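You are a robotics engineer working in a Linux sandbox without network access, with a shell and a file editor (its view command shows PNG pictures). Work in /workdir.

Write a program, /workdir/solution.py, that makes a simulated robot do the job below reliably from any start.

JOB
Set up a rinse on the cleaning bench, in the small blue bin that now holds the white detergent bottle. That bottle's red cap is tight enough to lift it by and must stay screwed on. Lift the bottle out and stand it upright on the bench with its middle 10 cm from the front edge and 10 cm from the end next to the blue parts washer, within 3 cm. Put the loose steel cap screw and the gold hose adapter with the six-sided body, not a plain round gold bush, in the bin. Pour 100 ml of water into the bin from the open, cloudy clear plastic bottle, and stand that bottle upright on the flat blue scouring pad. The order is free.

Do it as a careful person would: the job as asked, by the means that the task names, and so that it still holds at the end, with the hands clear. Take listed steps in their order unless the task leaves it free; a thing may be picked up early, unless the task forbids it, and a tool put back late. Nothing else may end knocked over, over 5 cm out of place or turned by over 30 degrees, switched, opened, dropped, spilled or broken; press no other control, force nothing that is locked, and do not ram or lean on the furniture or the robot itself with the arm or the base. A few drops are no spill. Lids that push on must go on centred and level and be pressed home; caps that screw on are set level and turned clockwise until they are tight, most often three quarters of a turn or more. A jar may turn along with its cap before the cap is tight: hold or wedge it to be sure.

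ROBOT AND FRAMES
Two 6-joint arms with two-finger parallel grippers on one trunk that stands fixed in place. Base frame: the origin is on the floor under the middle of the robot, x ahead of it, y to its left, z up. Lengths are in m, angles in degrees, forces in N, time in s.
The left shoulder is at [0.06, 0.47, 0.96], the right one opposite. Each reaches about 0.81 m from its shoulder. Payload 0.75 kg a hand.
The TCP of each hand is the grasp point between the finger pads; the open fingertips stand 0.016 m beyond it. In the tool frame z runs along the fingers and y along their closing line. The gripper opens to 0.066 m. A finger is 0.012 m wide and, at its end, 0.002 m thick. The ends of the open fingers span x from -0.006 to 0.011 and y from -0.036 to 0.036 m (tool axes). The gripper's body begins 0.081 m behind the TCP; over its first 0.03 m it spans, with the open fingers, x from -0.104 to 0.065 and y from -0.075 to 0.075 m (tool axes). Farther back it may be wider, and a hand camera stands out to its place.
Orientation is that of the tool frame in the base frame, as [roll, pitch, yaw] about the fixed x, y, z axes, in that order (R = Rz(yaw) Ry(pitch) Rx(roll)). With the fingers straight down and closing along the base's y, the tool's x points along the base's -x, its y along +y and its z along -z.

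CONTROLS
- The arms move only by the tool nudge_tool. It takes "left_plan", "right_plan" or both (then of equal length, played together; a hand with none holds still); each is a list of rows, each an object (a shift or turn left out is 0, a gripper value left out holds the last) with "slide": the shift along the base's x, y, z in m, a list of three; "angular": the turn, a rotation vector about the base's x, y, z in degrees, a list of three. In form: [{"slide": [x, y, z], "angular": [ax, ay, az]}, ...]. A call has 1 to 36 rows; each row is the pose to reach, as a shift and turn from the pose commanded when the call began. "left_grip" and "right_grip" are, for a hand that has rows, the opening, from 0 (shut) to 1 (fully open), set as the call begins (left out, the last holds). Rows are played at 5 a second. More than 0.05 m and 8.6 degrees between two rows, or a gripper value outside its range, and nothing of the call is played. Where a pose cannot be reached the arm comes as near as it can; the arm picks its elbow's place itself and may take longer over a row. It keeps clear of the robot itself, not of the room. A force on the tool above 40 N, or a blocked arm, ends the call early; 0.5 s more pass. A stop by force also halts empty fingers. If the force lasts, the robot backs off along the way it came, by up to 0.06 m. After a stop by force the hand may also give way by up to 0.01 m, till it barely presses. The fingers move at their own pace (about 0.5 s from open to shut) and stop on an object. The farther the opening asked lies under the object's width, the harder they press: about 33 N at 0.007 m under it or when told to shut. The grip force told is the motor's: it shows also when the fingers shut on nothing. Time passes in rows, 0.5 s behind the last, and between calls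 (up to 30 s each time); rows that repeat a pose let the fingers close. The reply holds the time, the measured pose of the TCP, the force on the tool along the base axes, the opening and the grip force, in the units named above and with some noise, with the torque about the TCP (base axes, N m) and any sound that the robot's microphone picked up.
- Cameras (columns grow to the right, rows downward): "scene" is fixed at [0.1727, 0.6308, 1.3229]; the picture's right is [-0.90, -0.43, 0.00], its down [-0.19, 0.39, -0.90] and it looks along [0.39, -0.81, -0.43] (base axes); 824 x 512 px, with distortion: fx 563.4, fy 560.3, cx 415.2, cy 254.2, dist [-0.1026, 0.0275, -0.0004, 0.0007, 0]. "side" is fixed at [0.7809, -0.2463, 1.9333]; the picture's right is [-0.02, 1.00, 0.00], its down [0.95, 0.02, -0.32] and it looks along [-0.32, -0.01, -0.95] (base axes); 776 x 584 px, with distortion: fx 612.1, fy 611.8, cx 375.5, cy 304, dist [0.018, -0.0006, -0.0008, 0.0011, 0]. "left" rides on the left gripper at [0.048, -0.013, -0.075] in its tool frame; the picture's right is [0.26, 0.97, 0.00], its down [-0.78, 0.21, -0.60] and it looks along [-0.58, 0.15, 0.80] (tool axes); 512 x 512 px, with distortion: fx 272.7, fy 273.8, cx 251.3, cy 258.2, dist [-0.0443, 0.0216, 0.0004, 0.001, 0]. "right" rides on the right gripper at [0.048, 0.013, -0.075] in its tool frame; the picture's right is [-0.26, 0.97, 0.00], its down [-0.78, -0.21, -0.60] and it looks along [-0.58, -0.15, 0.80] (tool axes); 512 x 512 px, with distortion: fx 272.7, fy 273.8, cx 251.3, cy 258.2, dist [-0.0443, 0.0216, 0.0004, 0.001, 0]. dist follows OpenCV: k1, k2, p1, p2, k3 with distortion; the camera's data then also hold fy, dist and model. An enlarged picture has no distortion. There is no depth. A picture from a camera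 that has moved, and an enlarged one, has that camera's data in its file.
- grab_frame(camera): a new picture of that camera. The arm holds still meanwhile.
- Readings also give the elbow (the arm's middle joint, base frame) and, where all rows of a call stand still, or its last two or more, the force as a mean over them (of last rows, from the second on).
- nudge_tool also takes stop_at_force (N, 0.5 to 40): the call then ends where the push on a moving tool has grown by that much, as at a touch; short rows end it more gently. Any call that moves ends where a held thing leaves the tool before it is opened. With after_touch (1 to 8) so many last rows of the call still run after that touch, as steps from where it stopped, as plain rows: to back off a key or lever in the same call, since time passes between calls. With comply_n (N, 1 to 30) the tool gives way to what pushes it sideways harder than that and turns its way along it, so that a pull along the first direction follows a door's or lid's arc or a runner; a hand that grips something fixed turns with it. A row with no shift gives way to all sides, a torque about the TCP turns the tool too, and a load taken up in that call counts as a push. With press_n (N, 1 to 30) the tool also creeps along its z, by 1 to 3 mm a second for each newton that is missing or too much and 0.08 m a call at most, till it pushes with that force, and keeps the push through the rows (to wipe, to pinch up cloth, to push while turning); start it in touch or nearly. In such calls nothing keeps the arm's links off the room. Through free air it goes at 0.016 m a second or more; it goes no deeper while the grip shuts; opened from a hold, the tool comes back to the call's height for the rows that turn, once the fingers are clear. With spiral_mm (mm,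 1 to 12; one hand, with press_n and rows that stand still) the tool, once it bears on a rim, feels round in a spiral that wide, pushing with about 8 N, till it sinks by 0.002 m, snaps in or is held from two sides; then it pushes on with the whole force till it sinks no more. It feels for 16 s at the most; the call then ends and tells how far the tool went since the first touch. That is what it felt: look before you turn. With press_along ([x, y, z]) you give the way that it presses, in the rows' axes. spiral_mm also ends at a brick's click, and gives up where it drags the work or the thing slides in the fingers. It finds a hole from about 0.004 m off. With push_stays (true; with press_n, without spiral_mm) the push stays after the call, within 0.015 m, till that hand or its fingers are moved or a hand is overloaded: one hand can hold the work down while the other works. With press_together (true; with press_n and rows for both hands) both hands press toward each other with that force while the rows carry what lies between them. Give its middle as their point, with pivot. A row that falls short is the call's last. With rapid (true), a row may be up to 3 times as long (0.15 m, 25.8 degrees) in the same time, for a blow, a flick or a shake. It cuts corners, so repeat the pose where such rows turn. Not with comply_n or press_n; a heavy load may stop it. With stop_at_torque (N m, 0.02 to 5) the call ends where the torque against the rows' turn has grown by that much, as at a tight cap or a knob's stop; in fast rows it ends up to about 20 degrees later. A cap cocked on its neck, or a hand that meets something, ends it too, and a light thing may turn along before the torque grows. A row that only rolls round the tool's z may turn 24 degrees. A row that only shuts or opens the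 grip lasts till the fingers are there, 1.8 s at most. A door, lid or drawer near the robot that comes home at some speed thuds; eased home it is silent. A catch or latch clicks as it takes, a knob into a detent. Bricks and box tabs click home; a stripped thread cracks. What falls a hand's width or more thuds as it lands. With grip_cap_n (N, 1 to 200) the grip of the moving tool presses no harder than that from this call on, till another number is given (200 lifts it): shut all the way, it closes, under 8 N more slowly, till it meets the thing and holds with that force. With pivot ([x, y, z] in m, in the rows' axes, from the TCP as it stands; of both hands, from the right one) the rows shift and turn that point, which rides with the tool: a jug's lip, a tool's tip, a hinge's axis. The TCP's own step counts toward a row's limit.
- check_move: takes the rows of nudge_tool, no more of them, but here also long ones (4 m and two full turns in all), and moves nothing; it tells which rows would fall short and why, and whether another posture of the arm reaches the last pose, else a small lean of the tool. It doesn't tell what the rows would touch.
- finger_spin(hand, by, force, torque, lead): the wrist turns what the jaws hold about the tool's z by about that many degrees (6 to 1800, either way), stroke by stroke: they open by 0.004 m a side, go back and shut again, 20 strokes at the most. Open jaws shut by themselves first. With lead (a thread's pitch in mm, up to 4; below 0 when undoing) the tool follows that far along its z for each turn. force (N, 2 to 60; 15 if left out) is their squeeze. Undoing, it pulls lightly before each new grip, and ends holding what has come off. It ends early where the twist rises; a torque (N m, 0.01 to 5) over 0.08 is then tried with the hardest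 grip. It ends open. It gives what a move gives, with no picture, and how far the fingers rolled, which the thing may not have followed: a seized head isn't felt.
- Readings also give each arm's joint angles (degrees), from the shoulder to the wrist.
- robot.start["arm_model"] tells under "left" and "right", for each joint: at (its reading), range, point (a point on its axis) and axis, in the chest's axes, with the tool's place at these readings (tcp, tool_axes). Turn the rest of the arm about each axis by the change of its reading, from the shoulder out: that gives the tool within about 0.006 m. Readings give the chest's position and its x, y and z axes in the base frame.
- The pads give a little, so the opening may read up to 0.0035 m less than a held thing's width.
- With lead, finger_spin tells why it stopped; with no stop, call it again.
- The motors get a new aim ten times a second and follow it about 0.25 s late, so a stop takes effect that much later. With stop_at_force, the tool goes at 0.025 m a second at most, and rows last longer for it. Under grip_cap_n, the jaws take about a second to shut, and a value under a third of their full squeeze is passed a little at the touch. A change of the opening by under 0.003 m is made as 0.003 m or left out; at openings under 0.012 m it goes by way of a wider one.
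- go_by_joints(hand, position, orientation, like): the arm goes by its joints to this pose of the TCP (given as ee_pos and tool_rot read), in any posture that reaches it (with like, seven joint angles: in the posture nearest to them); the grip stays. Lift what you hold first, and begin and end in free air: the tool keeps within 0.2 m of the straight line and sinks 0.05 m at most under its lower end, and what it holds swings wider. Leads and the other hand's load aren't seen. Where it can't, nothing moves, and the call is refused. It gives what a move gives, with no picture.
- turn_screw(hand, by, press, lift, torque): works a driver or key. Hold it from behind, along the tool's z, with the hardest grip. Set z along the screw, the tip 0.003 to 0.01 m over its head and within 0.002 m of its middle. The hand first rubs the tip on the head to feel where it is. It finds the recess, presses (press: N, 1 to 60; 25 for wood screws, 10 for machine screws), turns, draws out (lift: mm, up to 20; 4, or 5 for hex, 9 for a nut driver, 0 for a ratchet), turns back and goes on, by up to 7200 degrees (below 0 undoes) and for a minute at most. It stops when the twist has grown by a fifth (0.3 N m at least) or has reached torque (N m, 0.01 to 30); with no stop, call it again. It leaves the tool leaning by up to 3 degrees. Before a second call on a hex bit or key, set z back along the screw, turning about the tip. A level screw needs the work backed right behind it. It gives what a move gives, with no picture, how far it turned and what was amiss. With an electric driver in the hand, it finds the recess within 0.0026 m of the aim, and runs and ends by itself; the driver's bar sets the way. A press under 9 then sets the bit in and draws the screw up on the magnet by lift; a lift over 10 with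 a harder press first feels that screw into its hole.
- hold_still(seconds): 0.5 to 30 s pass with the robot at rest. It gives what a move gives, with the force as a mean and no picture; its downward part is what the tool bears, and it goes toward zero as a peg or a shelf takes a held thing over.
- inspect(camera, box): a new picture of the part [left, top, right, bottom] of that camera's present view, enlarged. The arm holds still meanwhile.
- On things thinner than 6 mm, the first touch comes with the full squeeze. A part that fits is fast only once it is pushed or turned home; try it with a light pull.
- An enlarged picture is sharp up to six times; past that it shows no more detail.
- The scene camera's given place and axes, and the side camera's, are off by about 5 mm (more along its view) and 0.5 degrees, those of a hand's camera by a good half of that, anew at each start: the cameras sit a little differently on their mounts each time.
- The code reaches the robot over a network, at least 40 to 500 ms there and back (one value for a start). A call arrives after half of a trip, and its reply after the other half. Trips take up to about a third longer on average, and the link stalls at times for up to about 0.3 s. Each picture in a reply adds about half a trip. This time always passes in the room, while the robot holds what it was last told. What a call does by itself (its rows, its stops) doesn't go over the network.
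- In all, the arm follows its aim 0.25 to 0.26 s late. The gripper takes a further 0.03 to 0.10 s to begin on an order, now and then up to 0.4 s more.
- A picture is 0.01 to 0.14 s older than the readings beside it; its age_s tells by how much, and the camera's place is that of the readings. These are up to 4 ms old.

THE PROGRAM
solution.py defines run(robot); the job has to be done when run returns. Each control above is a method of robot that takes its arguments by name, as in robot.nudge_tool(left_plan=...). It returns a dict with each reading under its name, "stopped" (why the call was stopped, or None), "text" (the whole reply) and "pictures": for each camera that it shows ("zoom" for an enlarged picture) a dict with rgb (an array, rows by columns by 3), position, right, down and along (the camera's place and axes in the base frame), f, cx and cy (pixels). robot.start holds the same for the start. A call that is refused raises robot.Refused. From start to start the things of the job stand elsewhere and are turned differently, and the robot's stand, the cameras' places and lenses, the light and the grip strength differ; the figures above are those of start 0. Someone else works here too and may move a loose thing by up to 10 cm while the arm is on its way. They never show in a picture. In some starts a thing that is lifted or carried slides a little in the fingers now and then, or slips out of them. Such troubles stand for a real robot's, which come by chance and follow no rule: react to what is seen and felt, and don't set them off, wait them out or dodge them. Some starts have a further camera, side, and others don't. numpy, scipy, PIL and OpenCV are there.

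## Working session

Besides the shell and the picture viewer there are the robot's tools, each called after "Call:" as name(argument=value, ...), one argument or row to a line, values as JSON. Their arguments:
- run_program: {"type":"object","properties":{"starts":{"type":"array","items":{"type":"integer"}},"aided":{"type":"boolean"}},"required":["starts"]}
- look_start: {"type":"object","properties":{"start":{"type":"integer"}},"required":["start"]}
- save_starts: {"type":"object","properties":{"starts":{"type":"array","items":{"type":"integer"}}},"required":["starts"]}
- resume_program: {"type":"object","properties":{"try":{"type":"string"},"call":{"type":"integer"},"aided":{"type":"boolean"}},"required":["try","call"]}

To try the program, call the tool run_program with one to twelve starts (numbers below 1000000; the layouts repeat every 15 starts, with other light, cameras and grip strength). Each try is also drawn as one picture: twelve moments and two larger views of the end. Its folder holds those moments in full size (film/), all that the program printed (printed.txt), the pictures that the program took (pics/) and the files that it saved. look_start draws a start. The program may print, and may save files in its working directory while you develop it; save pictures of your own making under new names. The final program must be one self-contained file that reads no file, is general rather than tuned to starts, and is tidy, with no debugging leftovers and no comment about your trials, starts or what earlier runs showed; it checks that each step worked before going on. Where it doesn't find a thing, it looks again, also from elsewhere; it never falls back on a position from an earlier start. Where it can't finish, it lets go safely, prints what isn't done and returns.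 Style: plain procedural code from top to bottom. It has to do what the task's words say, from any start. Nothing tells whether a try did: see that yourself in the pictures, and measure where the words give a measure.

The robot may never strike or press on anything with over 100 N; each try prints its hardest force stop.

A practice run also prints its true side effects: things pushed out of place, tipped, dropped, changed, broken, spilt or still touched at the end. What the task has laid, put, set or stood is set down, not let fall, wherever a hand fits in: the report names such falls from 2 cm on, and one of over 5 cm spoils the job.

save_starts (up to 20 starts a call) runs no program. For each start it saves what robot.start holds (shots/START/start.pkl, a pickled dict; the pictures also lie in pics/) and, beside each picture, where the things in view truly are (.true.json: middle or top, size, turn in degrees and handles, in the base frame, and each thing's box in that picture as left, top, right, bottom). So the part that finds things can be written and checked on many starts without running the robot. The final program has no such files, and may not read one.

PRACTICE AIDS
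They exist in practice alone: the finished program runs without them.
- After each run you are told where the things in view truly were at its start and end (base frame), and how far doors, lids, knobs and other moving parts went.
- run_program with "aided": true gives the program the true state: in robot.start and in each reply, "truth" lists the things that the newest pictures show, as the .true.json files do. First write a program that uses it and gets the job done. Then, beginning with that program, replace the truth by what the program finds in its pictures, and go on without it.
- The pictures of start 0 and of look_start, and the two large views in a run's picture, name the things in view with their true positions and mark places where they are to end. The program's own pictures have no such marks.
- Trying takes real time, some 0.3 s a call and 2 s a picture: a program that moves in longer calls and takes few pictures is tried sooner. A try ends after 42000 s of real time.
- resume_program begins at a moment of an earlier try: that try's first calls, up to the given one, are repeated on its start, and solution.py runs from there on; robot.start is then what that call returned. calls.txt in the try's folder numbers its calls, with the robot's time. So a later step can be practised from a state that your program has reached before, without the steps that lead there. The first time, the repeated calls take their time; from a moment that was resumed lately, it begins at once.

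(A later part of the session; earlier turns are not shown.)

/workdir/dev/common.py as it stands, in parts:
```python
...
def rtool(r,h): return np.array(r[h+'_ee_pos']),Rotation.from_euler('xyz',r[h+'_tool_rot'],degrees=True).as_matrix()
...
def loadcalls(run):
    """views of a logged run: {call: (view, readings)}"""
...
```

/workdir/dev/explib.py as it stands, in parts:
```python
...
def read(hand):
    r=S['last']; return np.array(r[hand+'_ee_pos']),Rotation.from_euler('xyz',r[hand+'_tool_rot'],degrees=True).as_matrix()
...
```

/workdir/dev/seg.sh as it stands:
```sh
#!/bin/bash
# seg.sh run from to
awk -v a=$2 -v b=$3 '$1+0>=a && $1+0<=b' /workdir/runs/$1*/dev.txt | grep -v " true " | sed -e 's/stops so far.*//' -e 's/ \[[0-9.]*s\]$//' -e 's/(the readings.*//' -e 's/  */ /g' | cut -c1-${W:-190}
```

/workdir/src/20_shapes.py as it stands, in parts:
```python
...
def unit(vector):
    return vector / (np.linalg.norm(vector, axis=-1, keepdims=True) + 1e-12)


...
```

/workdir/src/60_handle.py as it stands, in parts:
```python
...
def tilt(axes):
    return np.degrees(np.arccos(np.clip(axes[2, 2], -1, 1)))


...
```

```bash
cd /workdir; cat > dev/t_slide.py <<'EOF'
# where the water bottle's neck sits in the fingers: height of the fingers' middle line on the bottle (mm), depth, and swing
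exec(open('/workdir/dev/common.py').read())
for run in sys.argv[1:]:
    D,start,V,get=loadcalls(run); out=[]; cap=None; caps={}
    for n,(name,kw,rep) in enumerate(D['calls'],1):
        if 'grip_cap_n' in kw: cap=kw['grip_cap_n']
        caps[n]=cap
    for n,cam,things,conf,missed in D['marks']:
        if n not in V or V[n][0]=='scene' or 'water bottle' not in conf or D['calls'][n-1][0]!='grab_frame': continue
        h,pic,r,_=V[n]; p,R=rtool(r,h); A=np.c_[pic['right'],pic['down'],pic['along']]
        Rt=cam['axes']@A.T@R; pt=cam['position']+cam['axes']@A.T@(p-np.array(pic['position']))
        t=things['water bottle']; loc=(pt+Rt@[0.003,0,0.007]-t['foot'])@t['axes']
        if np.hypot(*loc[:2])>0.02 or abs(loc[2]-0.135)>0.03: continue
        w=r[h+'_width']; z=Rt[:,2]@t['axes']; fwd=unit(z[:2])
        out.append('%d%s%s:h%.0f d%.0f p%.0f%s'%(n,h[0],'o' if w>0.06 else 'L' if (caps[n] or 200)<100 else 'F',1000*loc[2],1000*loc[:2]@fwd,np.degrees(np.arcsin(-z[2])),'T' if tilt(t['axes'])>20 else ''))
    print(run[4:],' '.join(out),flush=True)
EOF
python dev/t_slide.py 028_start104 028_start105 028_start107 028_start110 028_start112 028_start113 028_start115 022_start101 022_start102 022_start103 | cut -c1-520
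```

```text
start104 121ro:h129 d3 p22 126rL:h131 d3 p25 128rL:h131 d3 p25 130rL:h133 d-0 p23 139rF:h131 d2 p26T 150rF:h132 d2 p26T 161rF:h131 d2 p27T 173rL:h131 d3 p26 174rL:h131 d4 p26 176rL:h132 d3 p26 178rL:h133 d4 p26 180rL:h132 d2 p26 199lo:h137 d0 p29 204lL:h136 d1 p32 206lL:h137 d1 p32 207lL:h136 d1 p32 209lL:h137 d1 p32 211lL:h137 d-2 p32 213lL:h137 d-2 p32 215lL:h137 d-2 p32
start105 121ro:h138 d-1 p22 126rL:h139 d0 p23 128rL:h140 d-0 p23 130rL:h140 d-0 p23 139rF:h139 d-0 p23T 150rF:h139 d-0 p23T 161rF:h139 d-0 p23T 172rF:h139 d-0 p23T 184rL:h140 d0 p23 185rL:h141 d1 p23 187rL:h140 d0 p23 189rL:h142 d1 p23 208lo:h136 d4 p22 220lL:h135 d4 p25 223lL:h135 d4 p26 224lL:h136 d4 p26 226lL:h139 d2 p22 228lL:h139 d1 p22 230lL:h139 d2 p22 232lL:h139 d1 p22
start107 124ro:h133 d2 p22 158ro:h135 d3 p22 163rL:h135 d5 p24 165rL:h135 d4 p24 167rL:h135 d5 p24 176rF:h135 d3 p25T 187rF:h135 d4 p25T 198rF:h139 d4 p26T 210rL:h138 d5 p25 211rL:h139 d5 p25 213rL:h140 d6 p26 215rL:h138 d5 p25 217rL:h139 d5 p25 236lo:h134 d0 p30 241lL:h133 d2 p34 243lL:h133 d1 p34 244lL:h133 d1 p34 246lL:h136 d1 p33 248lL:h132 d1 p35 250lL:h132 d7 p35 252lL:h132 d4 p35
start110 124ro:h139 d2 p22
start112 122ro:h137 d2 p22 127rL:h139 d5 p25 159ro:h136 d2 p22 164rL:h138 d4 p24 166rL:h142 d5 p23 168rL:h140 d8 p23 176rF:h140 d5 p25T 187rF:h141 d5 p26T 198rF:h141 d4 p26T 209rF:h141 d4 p26T 221rL:h147 d5 p27 222rL:h147 d4 p27 224rL:h148 d4 p27 226rL:h149 d6 p29 266lo:h139 d4 p30 271lL:h138 d5 p31 273lL:h138 d5 p31 274lL:h138 d4 p31 276lL:h139 d2 p31 278lL:h139 d2 p31 280lL:h138 d3 p32
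start113 146ro:h136 d1 p22 151rL:h140 d3 p21 153rL:h143 d3 p22 155rL:h143 d3 p22 164rF:h152 d-5 p26T
start115 120ro:h135 d2 p22 125rL:h136 d2 p24 127rL:h142 d3 p25 129rL:h141 d3 p25 137rF:h141 d2 p26T 148rF:h140 d2 p26T 159rF:h140 d2 p26T 170rF:h140 d2 p26T
start101 112ro:h132 d2 p22 116rF:h134 d2 p24 118rF:h134 d3 p23 120rF:h134 d3 p23 128rF:h134 d2 p25T 139rF:h134 d2 p26T 150rF:h135 d2 p25 151rF:h135 d3 p25 153rF:h135 d2 p25 155rF:h133 d4 p25 193lo:h136 d-1 p22 197lF:h136 d1 p22 199lF:h136 d-1 p21 200lF:h136 d-1 p21 202lF:h137 d-3 p21 204lF:h135 d-4 p21 206lF:h135 d-3 p21
start102 154ro:h137 d0 p22 158rF:h137 d2 p24 160rF:h137 d2 p23 162rF:h138 d1 p23 171rF:h137 d1 p23T 182rF:h137 d1 p23T 193rF:h137 d1 p23T 204rF:h137 d1 p23T 215rF:h138 d1 p25 216rF:h138 d2 p25 218rF:h138 d1 p24 220rF:h139 d1 p25 222rF:h140 d0 p25 239lo:h135 d4 p30 243lF:h134 d6 p31 245lF:h133 d7 p30 246lF:h132 d6 p30 248lF:h133 d7 p28 250lF:h133 d7 p29 252lF:h133 d7 p29 254lF:h133 d7 p28
start103 117ro:h140 d0 p22 121rF:h147 d2 p23 123rF:h144 d3 p23 125rF:h144 d3 p23 133rF:h144 d7 p28T 144rF:h144 d8 p30T 155rF:h144 d8 p30T 166rF:h145 d8 p29 167rF:h145 d8 p29 169rF:h145 d10 p32 171rF:h146 d10 p32 173rF:h146 d10 p32 175rF:h146 d10 p32 193lo:h136 d0 p22 197lF:h135 d0 p22 199lF:h136 d1 p22 200lF:h135 d1 p22 202lF:h136 d-0 p22 204lF:h136 d1 p23 206lF:h136 d1 p22
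```

```bash
cd /workdir; W=170 dev/seg.sh 028_start113 146 169 | grep -E "track right|grip|gauge" | cut -c1-150;  W=170 dev/seg.sh 028_start115 128 182 | grep -E "track right|grip|gauge" | cut -c1-150
```

```text
146 track right bin(535,-81,1|-0|t0) wat(496,49,1|0|t0) sup [13, 62] strain -9
147 r nudge 3 {'right_grip': 0.0, 'grip_cap_n': 200} t316 W1320 [0.4945 0.0467 0.9593] q [ 56 37 79 -99 22 -74] F [ -6. -10. 5.] w 0.0546 33.1 
148 r nudge 3 {'right_grip': 0.0, 'grip_cap_n': 10} t317 W1323 [0.4946 0.0468 0.9593] q [ 56 37 78 -99 21 -74] F [-10. -12. 4.] w 0.0547 11.3 
151 track right bin(535,-81,1|-0|t0) wat(490,53,61|35|t3) sup [12, 36] strain -7
153 track right bin(535,-81,1|-0|t0) wat(517,-43,100|5|t4) sup [11, 37] strain -6
155 track right bin(535,-81,1|-0|t0) wat(519,-41,95|4|t3) sup [10, 36] strain -8
156 r nudge 3 {'right_grip': 0.0, 'grip_cap_n': 200} t336 W1384 [ 0.5192 -0.0378 1.0573] q [ 57 32 66 -66 55 -102] F [10. 17. -2.] w 0.0542 32.1 
161 gauge 181.9 ml
164 track right det(396,151,-0|49|t0) bin(535,-81,1|-0|t0) wat(522,78,99|-6|t61) sup [15, 13, 39] strain 4
129 track right bin(503,-70,1|0|t0) wat(488,-25,104|-1|t2) sup [8, 42] strain -10
130 r nudge 3 {'right_grip': 0.0, 'grip_cap_n': 200} t300 W1311 [ 0.4898 -0.0303 1.0634] q [ 61 33 62 -63 64 -105] F [-3. -5. -1.] w 0.0544 32.3 
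134 gauge 175.1 ml
137 track right bin(503,-70,1|0|t0) wat(488,82,95|-8|t59) sup [12, 39] strain -3 MISSED ['detergent']
145 gauge 134.7 ml
148 track right det(392,206,0|-22|t0) bin(503,-69,1|0|t0) wat(492,86,96|-8|t62) sup [18, 14, 43] strain 3
156 gauge 96.2 ml
159 track right det(392,206,0|-22|t0) bin(502,-69,1|0|t0) ben(292,305,-2|0|t0) wat(494,89,101|-8|t64) sup [17, 15, 5, 37] strain 8
167 gauge 83.0 ml
170 track right det(392,207,0|-22|t0) bin(503,-69,1|0|t0) ben(292,305,-2|0|t0) wat(493,86,99|-8|t64) sup [20, 14, 5, 40] strain 10
178 gauge 78.9 ml
179 r nudge 3 {'right_grip': 0.0, 'grip_cap_n': 10} t442 W8086 [ 0.4917 -0.032 1.0583] q [ 61 34 63 -65 64 -102] F [-12. -23. -7.] w 0.0544 11.3 
```

```bash
cd /workdir; ls; wc -l src/*; cat src/60_handle.py
```

```text
dev
old
pics
runs
shots
solution.py
src
start0
   10 src/10_head.py
   81 src/20_shapes.py
  339 src/30_vision.py
  136 src/35_find.py
   83 src/40_arm.py
  123 src/45_room.py
  149 src/50_move.py
  101 src/55_look.py
  275 src/60_handle.py
   82 src/70_steps.py
  177 src/75_water.py
   43 src/90_run.py
 1599 total


# ------------------------------------------------------------------ taking and setting down

# How a thing is taken: the height on it and what steep fingers add to that, the depth in the fingers, the opening that
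# goes round it, the openings between which it is held, the force that it is carried with, and the hand's yaws, pitches
# and rolls, the best first.
GRIPS = {"detergent": dict(height=0.1945, slope=0.0, depth=-0.002, opening=OPEN, widths=(0.033, 0.044), force=14,
                           ways=(range(-60, 61, 10), (25, 15, 35, 45), (180, 0))),
         "water bottle": dict(height=0.1298, slope=0.01, depth=0.007, opening=OPEN, widths=(0.047, 0.057), force=10,
                              ways=(range(-60, 61, 10), (30, 22, 40, 50), (180, 0))),
         "adapter": dict(height=0.025, slope=0.0, depth=0.01, opening=0.046, widths=(0.01, 0.023), force=10,
                         ways=(range(-60, 61, 20), (80, 90, 70, 60, 50, 40), range(0, 360, 15))),
         "screw": dict(height=0.007, slope=0.0, depth=0.0105, opening=0.036, widths=(0.005, 0.021), force=10,
                       ways=(range(-60, 61, 20), (80, 90, 70, 60, 50), range(0, 360, 15)))}


def grip_pose(thing, axes):
    grip = GRIPS[thing["kind"]]
    rise = 0.004 * abs(axes[2, 0]) + 0.012 * abs(axes[2, 1]) + grip["slope"] * abs(axes[2, 2])
    return thing["foot"] + grip["height"] * resting(thing)[:, 2] + rise * UP - axes @ [0.003, 0, grip["depth"]], axes


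def backed(pose, gap):
    """The pose, drawn back and up by the gap."""
    return shifted(pose, gap * unit(0.25 * UP - pose[1][:, 2]))


def lifted(kind, pose, gap):
    """The pose after lifting a thing: a bottle goes straight up."""
    return shifted(pose, gap * UP) if kind in BOTTLES else backed(pose, gap)


def tilt(axes):
    return np.degrees(np.arccos(np.clip(axes[2, 2], -1, 1)))


def resting(thing):
    """The axes with which a thing comes to rest: upright, but for an adapter that lies."""
    if thing["kind"] == "adapter" and tilt(thing["axes"]) > 60:
        return thing["axes"]
    return Rotation.align_vectors([UP], [thing["axes"][:, 2]])[0].as_matrix() @ thing["axes"]


def holding(job, hand, foot, axes):
    """The tool pose that brings the hand's load to this foot and these axes."""
    load = job["held"][hand]
    turned = axes @ load["axes"].T
    return foot - turned @ load["foot"], turned


def roomiest(room, costs):
    """Of several choices, the index of the best one and its room; room counts for more than the costs."""
    best = int(np.argmin(np.array(costs) - 100 * np.minimum(room, 0.015) - 15 * np.minimum(room, 0.04)))
    return best, room[best]


def grasps(job, hand, thing, ways):
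    """The ways in which a hand could take a thing: the tool's axes, the family, the room and the cost of each.

    A hand that carries a bottle keeps its pitch and its roll and, with its camera on top, the side
    to which its wrist is bent: that is the family.
    """
    kind, found, paths = thing["kind"], [], []
    lengthwise = resting(thing)[:, 0 if kind == "screw" else 2] * [1, 1, 0]
    for yaw, pitch, roll in itertools.product(*ways):
        axes = aim(bearing(hand, thing["foot"]) + yaw, pitch, roll)
        askew = abs(axes[:, 1] @ lengthwise)
        if abs(axes[2, 1]) < 0.3 and askew < 0.25 and (pitch < 90 or yaw == 0):
            start = grip_pose(thing, axes)
            paths.append([backed(start, 0.1), start, lifted(kind, start, 0.08)])
            cost = 0.004 * abs(pitch - ways[1][0]) + 0.001 * abs(yaw) + askew + abs(axes[2, 1]) + 0.1 * (kind in BOTTLES and not roll)
            found.append((axes, pitch + np.sign(yaw) * roll * (kind in BOTTLES), cost))
    axes, families, costs = map(np.array, zip(*found))
    return axes, families, rate_paths(job, hand, paths, [kind], GRIPS[kind]["opening"])[0], costs


def best_grasp(job, hand, thing, goal=None, ways=None):
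    """The tool's axes with which a hand best takes a thing, and stands it at the goal, and the room that it has then."""
    ways = ways or GRIPS[thing["kind"]]["ways"]
    axes, families, room, costs = grasps(job, hand, thing, ways)
    if goal is not None:
        _, families_there, room_there, _ = grasps(job, hand, dict(thing, foot=goal), ways)
        room = np.minimum(room, [room_there[families_there == family].max(initial=-1) for family in families])
    best, room = roomiest(room, costs)
    return axes[best], room


def approach(job, hand, kind, axes):
    """Bring the open fingers round a thing in stages, with a look at each."""
    first = place(job, kind)["foot"]
    travel(job, hand, backed(grip_pose(place(job, kind), axes), 0.12))
    set_fingers(job, hand, GRIPS[kind]["opening"])
    for before, gap in ((0.12, 0.075), (0.075, 0.04), (0.04, 0.0), (0.0, 0.0)):
        if kind not in look(job, hand) and before:
            lose(job, kind)
        require(np.linalg.norm(place(job, kind)["foot"] - first) < 0.025, f"the {kind} has been moved")
        pose = backed(grip_pose(place(job, kind), axes), gap)
        if not gap and (pose[0] + 0.016 * axes[:, 2])[2] < BENCH + 0.012:
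            touch_down(job, hand, pose)
            return
        require(settle(job, hand, pose, 0.003 + gap * gap), f"the fingers do not get to the {kind}")


def clasp(job, hand, kind):
    """Shut the fingers on a thing and ease them to a light hold; if they stop on the wider part below the grip, try a little higher."""
    least, most = GRIPS[kind]["widths"]
    for _ in range(3):
        set_fingers(job, hand, 0.0)
        width = job["opening"][hand]
        if least < width < most:
            set_fingers(job, hand, 0.0, GRIPS[kind]["force"])
            return
        set_fingers(job, hand, GRIPS[kind]["opening"])
        require(width > least, f"the fingers have missed the {kind}")
        settle(job, hand, shifted(tool(job, hand), 0.004 * UP), 0.003)
    raise RuntimeError(f"the fingers get no hold on the {kind}")


def take(job, hand, kind, grasp):
    """Pick a thing up, clear of the bin's rim; the grasp is the tool's axes and the room for them."""
    axes, room = grasp
    require(room > -0.004 and hand not in job["held"], f"the {hand} hand has no way to take the {kind}")
    rest(job, OTHER[hand])
    approach(job, hand, kind, axes)
    clasp(job, hand, kind)
    (point, axes), thing = tool(job, hand), place(job, kind)
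    stance = yawed(heading(axes[:, ::-1])) if kind in BOTTLES else thing["axes"]
    job["held"][hand] = dict(kind=kind, foot=(thing["foot"] - point) @ axes * [1, 0, 1], axes=axes.T @ stance, ground=axes.T)
    for _ in range(6):
        missing = BENCH + (0.075 if kind == "detergent" else 0.05) - place(job, kind)["foot"][2]
        if missing > 0:
            nudge(job, hand, [lifted(kind, tool(job, hand), missing + 0.012)], 0.4)
    look(job, hand)


def lower(job, hand, goal):
    """Sink the load step by step, steering it upright and over the goal, till it bears on what is there.

    goal gives the spot from the map, which each look improves.
    """
    kind, stuck = job["held"][hand]["kind"], 0
    for _ in range(20):
        if place(job, kind)["foot"][2] - goal(job)[2] > 0.012:
            look(job, hand)
        thing, before = place(job, kind), tool(job, hand)
        above = thing["foot"][2] - goal(job)[2]
        if above > 0.025:
            aside = np.linalg.norm((thing["foot"] - goal(job))[:2])
            nudge(job, hand, [holding(job, hand, goal(job) + min(0.55 * above + aside, above) * UP, resting(thing))], 0.3)
        else:
            nudge(job, hand, [shifted(before, -max(0.5 * above, 0.005) * UP)], 0.1)
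        stuck = stuck + 1 if before[0][2] - tool(job, hand)[0][2] < 0.0015 else 0
        if above < -0.002 or (stuck and above < 0.005) or (stuck > 2 and above < 0.025):
            return
    raise RuntimeError(f"the {kind} does not come down")


def release(job, hand, height):
    """Open the fingers, note that the load now stands at this height, and draw the hand away."""
    thing = place(job, job["held"].pop(hand)["kind"])
    set_fingers(job, hand, job["opening"][hand] + (0.03 if thing["kind"] in BOTTLES else 0.014))
    job["map"] = suppose(job["map"], thing["kind"], np.r_[thing["foot"][:2], height], resting(thing), [0.006, 0.001, 0.2, 10])
    withdraw(job, hand, [thing["kind"]])


def withdraw(job, hand, ignore):
    """Raise the open fingers off what they stand round, and draw the hand back."""
    nudge(job, hand, [shifted(tool(job, hand), 0.028 * UP)], 0.3)
    start = tool(job, hand)
    paths = [[start, shifted(start, unit(rise * UP - start[1][:, 2]) * 0.08)] for rise in (0.3, 0.7, 1.5, 5.0)]
    nudge(job, hand, paths[int(np.argmin(rate_paths(job, hand, paths, ignore)[1]))][1:], 0.6)


def best_stance(job, hand, foot):
    """The tool pose with which a hand best stands its load on a spot, and the room that it has then."""
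    thing = place(job, job["held"][hand]["kind"])
    turns = np.arange(-120, 121, 5)
    ends = [holding(job, hand, foot, yawed(bearing(hand, foot) - bearing(hand, thing["foot"]) + yaw) @ resting(thing)) for yaw in turns]
    coming = rate_paths(job, hand, [[shifted(end, 0.05 * UP), end] for end in ends])[0]
    going = rate_paths(dict(job, held={}), hand, [[end, backed(end, 0.09)] for end in ends], [thing["kind"]])[0]
    rolls = postures(hand, *map(np.array, zip(tool(job, hand), *ends)))[2][:, 6]
    unwinding = (rolls[1:] * rolls[0] < 0) & (thing["kind"] in BOTTLES) & (tool(job, hand)[1][2, 0] > 0)
    best, room = roomiest(np.minimum(coming, going) - unwinding, 0.001 * np.abs(turns))
    return ends[best], room


def set_down(job, hand, goal):
    """Stand the load on the spot that goal gives from the map, and see that it is there."""
    kind = job["held"][hand]["kind"]
    for _ in range(3):
        spot = goal(job)
        pose, room = best_stance(job, hand, spot)
        require(room > -0.004, f"the {hand} hand has no room to set the {kind} down")
        travel(job, hand, shifted(pose, 0.05 * UP), 0.6)
        look(job, hand)
        if np.linalg.norm(goal(job) - spot) < 0.02:
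            break
    lower(job, hand, goal)
    release(job, hand, goal(job)[2])
    if kind not in look(job, hand):
        lose(job, kind)
    require(stands_at(job, kind, goal), f"the {kind} does not stand at its place")


def stands_at(job, kind, goal):
    return kind in job["map"]["things"] and np.linalg.norm(place(job, kind)["foot"] - goal(job)) < 0.018


def on_bench(job, points):
    """Spots on the bench top, given from its corner."""
    return placed(place(job, "bench"), np.array(points)) * [1, 1, 0] + BENCH * UP


def free_spots(job, kind):
    """Spots on the bare bench where a thing can stand."""
    spots = on_bench(job, grid([0.04, -0.4, 0], [0.29, -0.05, 0], 0.035))
    barriers = [item for thing in others(job["map"], kind) for item in blocks(thing)]
    barriers += [block([-0.08, -0.055, 0], [0.08, 0.055, 0.02], thing["foot"], thing["axes"])
                 for thing in others(job["map"], kind) if thing["kind"] in ("bin", "pad")]
    return spots[gaps(spots + 0.01 * UP, barriers) > SHAPES[kind]["radius"] + 0.025]


def shared_spot(job, kind, rooms):
    """A free spot for a thing, with the most room by each of the functions in rooms."""
    spots = free_spots(job, kind)
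    require(len(spots), f"there is no free spot for the {kind}")
    merits = [min(0.025, *[room(spot) for room in rooms]) - 0.02 * np.linalg.norm(spot - place(job, kind)["foot"]) for spot in spots]
    return spots[int(np.argmax(merits))]


def fetch(job, hand, kind, grasp):
    """Take a thing with a hand; where that has no room, the other hand first moves it. grasp plans for a thing at some place."""
    other, thing = OTHER[hand], place(job, kind)
    rest(job, other)
    if grasp(thing)[1] < 0.004 and best_grasp(job, other, thing)[1] > 0.004:
        rest(job, hand)
        spot = shared_spot(job, kind, [lambda spot: grasp(dict(thing, foot=spot))[1], lambda spot: best_grasp(job, other, thing, spot)[1]])
        take(job, other, kind, best_grasp(job, other, thing, spot))
        set_down(job, other, lambda job: spot)
        rest(job, other)
    take(job, hand, kind, grasp(place(job, kind)))


def let_go(job, hand, tries):
    """Leave a hand empty and out of the way; after some tries it sets its load down right where it is."""
    if hand in job["held"] and holds(job, hand):
        kind = job["held"][hand]["kind"]
        if tries < 3:
            spot = shared_spot(job, kind, [lambda spot: best_stance(job, hand, spot)[1]])
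            set_down(job, hand, lambda job: spot)
        else:
            spot = np.r_[place(job, kind)["foot"][:2], BENCH]
            lower(job, hand, lambda job: spot)
            release(job, hand, BENCH)
    elif hand in job["held"]:
        release(job, hand, BENCH)
    here = [[tool(job, hand)]]
    if rate_paths(job, hand, here)[0][0] < min(rate_paths(job, hand, here, GRIPS)[0][0], 0.01):
        withdraw(job, hand, GRIPS)
    rest(job, hand)


def clear_hands(job):
    """Bring both hands to rest, the empty one first. What has slipped out of them has to be found again."""
    slipped = [load["kind"] for hand, load in job["held"].items() if not holds(job, hand)]
    for hand in sorted(SHOULDER, key=lambda hand: hand in job["held"]):
        for tries in range(5):
            try:
                let_go(job, hand, tries)
                break
            except Exception:
                continue
    for kind in slipped:
        lose(job, kind)
```

```bash
cd /workdir; cat src/75_water.py src/90_run.py
```

```text
# ------------------------------------------------------------------ the water

WANTED = 100.0
MOUTH, NECK, BORE, BOTTOM = 0.142, 0.0262, 0.038, 0.004
FLOW = 0.22e6      # ml/s for each square metre of the water's squared height over the lip
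FORWARD = 22       # degrees by which the bottle tips the way that the fingers point, so that the water misses them
POURING_GRIP = (range(-55, -4, 5), [22], [180])  # the fingers' edges then lie level on the shoulder, and the neck holds firm


def drained(volume, angle, seconds):
    """What is left (ml) in the tipped bottle after each tenth of a second."""
    heads, z = np.linspace(0, 0.04, 81), np.arange(BOTTOM + 0.0005, MOUTH, 0.001)
    radius, angle = np.interp(z, [0.1085, 0.131], [BORE, NECK]), np.radians(angle)
    chord = np.clip(((heads[:, None] + (MOUTH - z) * np.cos(angle)) / np.sin(angle) - NECK) / radius, -1, 1)
    volumes = 1000 * (radius ** 2 * (np.arcsin(chord) + chord * np.sqrt(1 - chord ** 2) + np.pi / 2)).sum(1)
    left = [volume]
    for _ in range(int(10 * seconds)):
        left.append(left[-1] - 0.1 * FLOW * np.interp(left[-1], volumes, heads) ** 2)
    return np.array(left)


def draining_angle(before, after, seconds):
    """The tilt at which the water sinks from one volume to another in this time."""
    angles = np.arange(50, 111, 0.25)
    return angles[np.argmin([abs(drained(before, angle, seconds)[-1] - after) + 1e-4 * abs(angle - 100) for angle in angles])]


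def water_line(world, view):
    """The height of the water in the bottle, and how clearly its rim shows: darker below on the far wall, lighter on the near one."""
    now, thing = corrected(world, view), world["things"]["water bottle"]
    away = (thing["foot"] - now["position"]) @ thing["axes"]
    rim = ring(BORE, 0, 240) @ (thing["axes"] @ yawed(np.degrees(np.arctan2(away[1], away[0])) - 90)).T
    heights, lines = np.arange(0.085, BOTTOM + 0.002, -0.0002), []
    for slant in np.radians(np.arange(-3, 4)):
        lift = heights[:, None] - rim[:, 2] + slant * ring(BORE, 0, 240)[:, 0]
        wall = sample(blurred(now, 0.8), project(now, thing["foot"] + rim + lift[..., None] * thing["axes"][:, 2])).mean(-1)
        step = -cv2.Sobel(cv2.GaussianBlur(wall, (0, 0), 2), cv2.CV_32F, 0, 1, ksize=1)
        edge = np.tanh(step / 0.004) + 0.1 * np.tanh(step / 0.03)
        far, near = edge[:, 18:103].mean(1), -edge[:, 138:223].mean(1)
        apart = np.abs(heights[:, None] + 0.001 - heights)
        both = far[:, None] + near - (apart / 0.005) ** 2
        first, second = np.unravel_index(both.argmax(), both.shape)
        lines.append((both.max(), (heights[first] + heights[second]) / 2))
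    return max(lines)[::-1]


def gauge(job):
    """The water (ml) in the bottle that the right hand holds upright, read by the left hand's camera."""
    note_reply(job, job["robot"].hold_still(seconds=2))
    for tries in range(4):
        if tries or not job["watching"]:
            poses = outlooks(job, "left", place(job, "water bottle")["foot"] + 0.03 * UP, "water bottle")
            require(poses, "the left hand has no room to look at the water")
            travel(job, "left", poses[4 * tries % len(poses)])
            job["watching"] = True
        look(job, "left")
        thing = place(job, "water bottle")
        pixels = project(corrected(job["map"], job["view"]), placed(thing, lathe((0.045, -0.012), (0.045, 0.115))))
        middle, half = (pixels.min(0) + pixels.max(0)) / 2, np.ptp(pixels, axis=0).max() / 2
        view = photograph(job, "left", np.clip(np.r_[middle - half, middle + half], 0, job["view"]["size"][0]).astype(int).tolist())
        world = fit(suppose(job["map"], "water bottle", thing["foot"], thing["axes"], [0.007, 0.007, 1.5, 1]), view, ["water bottle"], 32)
        height, clearness = water_line(world, view)
        if clearness > 1.1:
            return 1e6 * np.pi * BORE ** 2 * (height - BOTTOM)
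    raise RuntimeError("the water's level cannot be read")


def pouring(job, way, angle):
    """The tool pose that tips the bottle to the right by the angle; the way is the lip's last place in the bin's frame and the yaw."""
    along, height, yaw = way
    spot = placed(place(job, "bin"), np.array([along, 0, height])) - 0.018 * level(yaw - 90)
    rise = max(np.cos(np.radians(angle)), 0)
    yaw += 20 * rise ** 2
    tipped = turn(np.radians(angle) * level(yaw))
    lip = tipped @ (NECK * level(yaw - 90) + MOUTH * UP)
    return holding(job, "right", spot + 0.11 * rise ** 1.5 * UP - lip, tipped @ yawed(yaw - FORWARD))


def best_pour(job):
    """The way of tipping the bottle over the bin with the most room, and low."""
    ways = list(itertools.product((-0.025, 0.0, 0.025), (0.12, 0.13, 0.14, 0.155), range(-42, 43, 6)))
    paths = [[pouring(job, way, angle) for angle in range(0, 99, 14)] for way in ways]
    best, room = roomiest(rate_paths(job, "right", paths)[0], [8 * abs(along) + 10 * height for along, height, _ in ways])
    require(room > 0, "there is no room to pour")
    return ways[best]


def tip(job, way, angles, pace):
    require(nudge(job, "right", [pouring(job, way, angle) for angle in angles], pace), "the right arm was stopped while pouring")


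def right_bottle(job, way):
    for _ in range(4):
        angle = tilt(place(job, "water bottle")["axes"])
        nudge(job, "right", [pouring(job, way, step) for step in np.linspace(angle, 0, 8)[1:]], 0.7 if angle > 20 else 0.3)
        if angle < 20:
            return


def pour_once(job, way, volume, amount, bias):
    """Tip the bottle till about this amount has run out. Returns the tilt and the time that the water runs.

    The bias is how much more the bottle pours, in degrees of tilt, than it should by its shape.
    """
    top = draining_angle(volume, volume - amount, 6) - bias
    brink = min(draining_angle(volume, volume - 0.01, 6) - bias - 9, 75)
    tip(job, way, np.linspace(0, brink - 8, 5)[1:], 0.7)
    for _ in range(3):
        seen = look(job, "left") + look(job, "right")
        tip(job, way, [brink], 0.3)
        ready = "bin" in seen and np.linalg.norm((pouring(job, way, brink)[0] - tool(job, "right")[0]) * [1, 1, 0.6]) < 0.012
        if ready:
            break
    require(ready, "the bottle's lip does not get over the bin")
    tip(job, way, [top], 0.2)
    angle, began = tilt(place(job, "water bottle")["axes"]), job["readings"]["clock"] - 1.5
    seconds = np.sum(drained(volume, angle + bias, 12) > volume - amount) / 10
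    note_reply(job, job["robot"].hold_still(seconds=float(max(seconds - 2, 0.5))))
    return angle, job["readings"]["clock"] - began + 0.5


def pour_water(job):
    """Pour in rounds with a firm grip, each smaller than the last, and read the bottle's level between them."""
    locate(job, ["water bottle", "bin"])
    require_free_bin(job)
    fetch(job, "right", "water bottle", lambda thing: best_grasp(job, "right", thing, ways=POURING_GRIP))
    for _ in range(2):
        way = best_pour(job)
        travel(job, "right", pouring(job, way, 0), 0.5)
        look(job, "right")
    set_fingers(job, "right", 0.0)
    settle(job, "right", pouring(job, way, 0), 0.012)
    job["watching"], bias = False, 0.0
    volume = gauge(job)
    first = job.setdefault("water at first", volume)
    for _ in range(8):
        missing = WANTED - (first - volume)
        if missing < 4.5:
            break
        try:
            angle, seconds = pour_once(job, way, volume, missing + 2 if missing < 16 else min(0.7 * missing, 40), bias)
        finally:
            right_bottle(job, way)
        before, volume = volume, gauge(job)
        bias += 0.7 * np.clip(draining_angle(before, min(volume, before - 0.5), seconds) - angle - bias, -4, 4)
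    set_fingers(job, "right", 0.0, GRIPS["water bottle"]["force"])
    job["poured"] = first - volume
    print(f"The bottle's level shows {job['poured']:.0f} ml poured.")


def pad_goal(job):
    return place(job, "pad")["foot"] + PAD_TOP * UP


def water_bottle_stands(job):
    return "pad" in job["map"]["things"] and stands_at(job, "water bottle", pad_goal)


def stand_water_bottle(job):
    """Stand the bottle on the pad; where the right hand cannot reach that, it leaves the bottle to the left one."""
    kind = "water bottle"
    rest(job, "left")
    if "right" in job["held"]:
        if "pad" in job["map"]["things"] and best_stance(job, "right", pad_goal(job))[1] > 0.015:
            set_down(job, "right", pad_goal)
            return
        thing = dict(place(job, kind), axes=np.eye(3))
        spot = shared_spot(job, kind, [lambda spot: best_stance(job, "right", spot)[1],
                                       lambda spot: best_grasp(job, "left", dict(thing, foot=spot), pad_goal(job))[1]])
        set_down(job, "right", lambda job: spot)
        rest(job, "right")
    locate(job, [kind, "pad"])
    if not water_bottle_stands(job):
        fetch(job, "left", kind, lambda thing: best_grasp(job, "left", thing, pad_goal(job)))
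        set_down(job, "left", pad_goal)


# ------------------------------------------------------------------ the job

# Each step: its words, how it is done, and how the map shows that it is done.
STEPS = [("stand the detergent bottle at its place", stand_detergent, detergent_stands),
         ("put the cap screw in the bin", lambda job: stow(job, "screw"), lambda job: "screw" in job["stowed"]),
         ("put the hose adapter in the bin", lambda job: stow(job, "adapter"), lambda job: "adapter" in job["stowed"]),
         ("pour 100 ml of water into the bin", pour_water, lambda job: job["poured"] > WANTED - 8),
         ("stand the water bottle on the pad", stand_water_bottle, water_bottle_stands)]


def attempt(job, action):
    """Do something; after a trouble, leave both hands empty and return that trouble."""
    try:
        action(job)
    except Exception as trouble:
        clear_hands(job)
        return str(trouble)


def run(robot):
    job = dict(robot=robot, readings=robot.start, map=empty_map(), held={}, stowed={}, surveys=0, poured=0.0,
               opening=dict(left=OPEN, right=OPEN))
    job["command"] = {hand: reading(job, hand) for hand in SHOULDER}
    for hand in SHOULDER:
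        azimuth = bearing(hand, tool(job, hand)[0])
        move(job, hand, [polar(hand, step, *REST[hand][1:]) for step in np.linspace(azimuth, REST[hand][0], 4)])
    troubles = {}
    for _ in range(3):
        job["not found"] = set()
        for words, action, done in STEPS:
            for _ in range(3):
                if not done(job):
                    troubles[words] = attempt(job, action)
        clear_hands(job)
        if not job["held"]:
            attempt(job, review)
        undone = [words for words, _, done in STEPS if not done(job)]
        if not undone:
            break
    for words in undone:
        print(f"Not done: {words} ({troubles.get(words) or 'it is not to be seen as it should be'}).")
```

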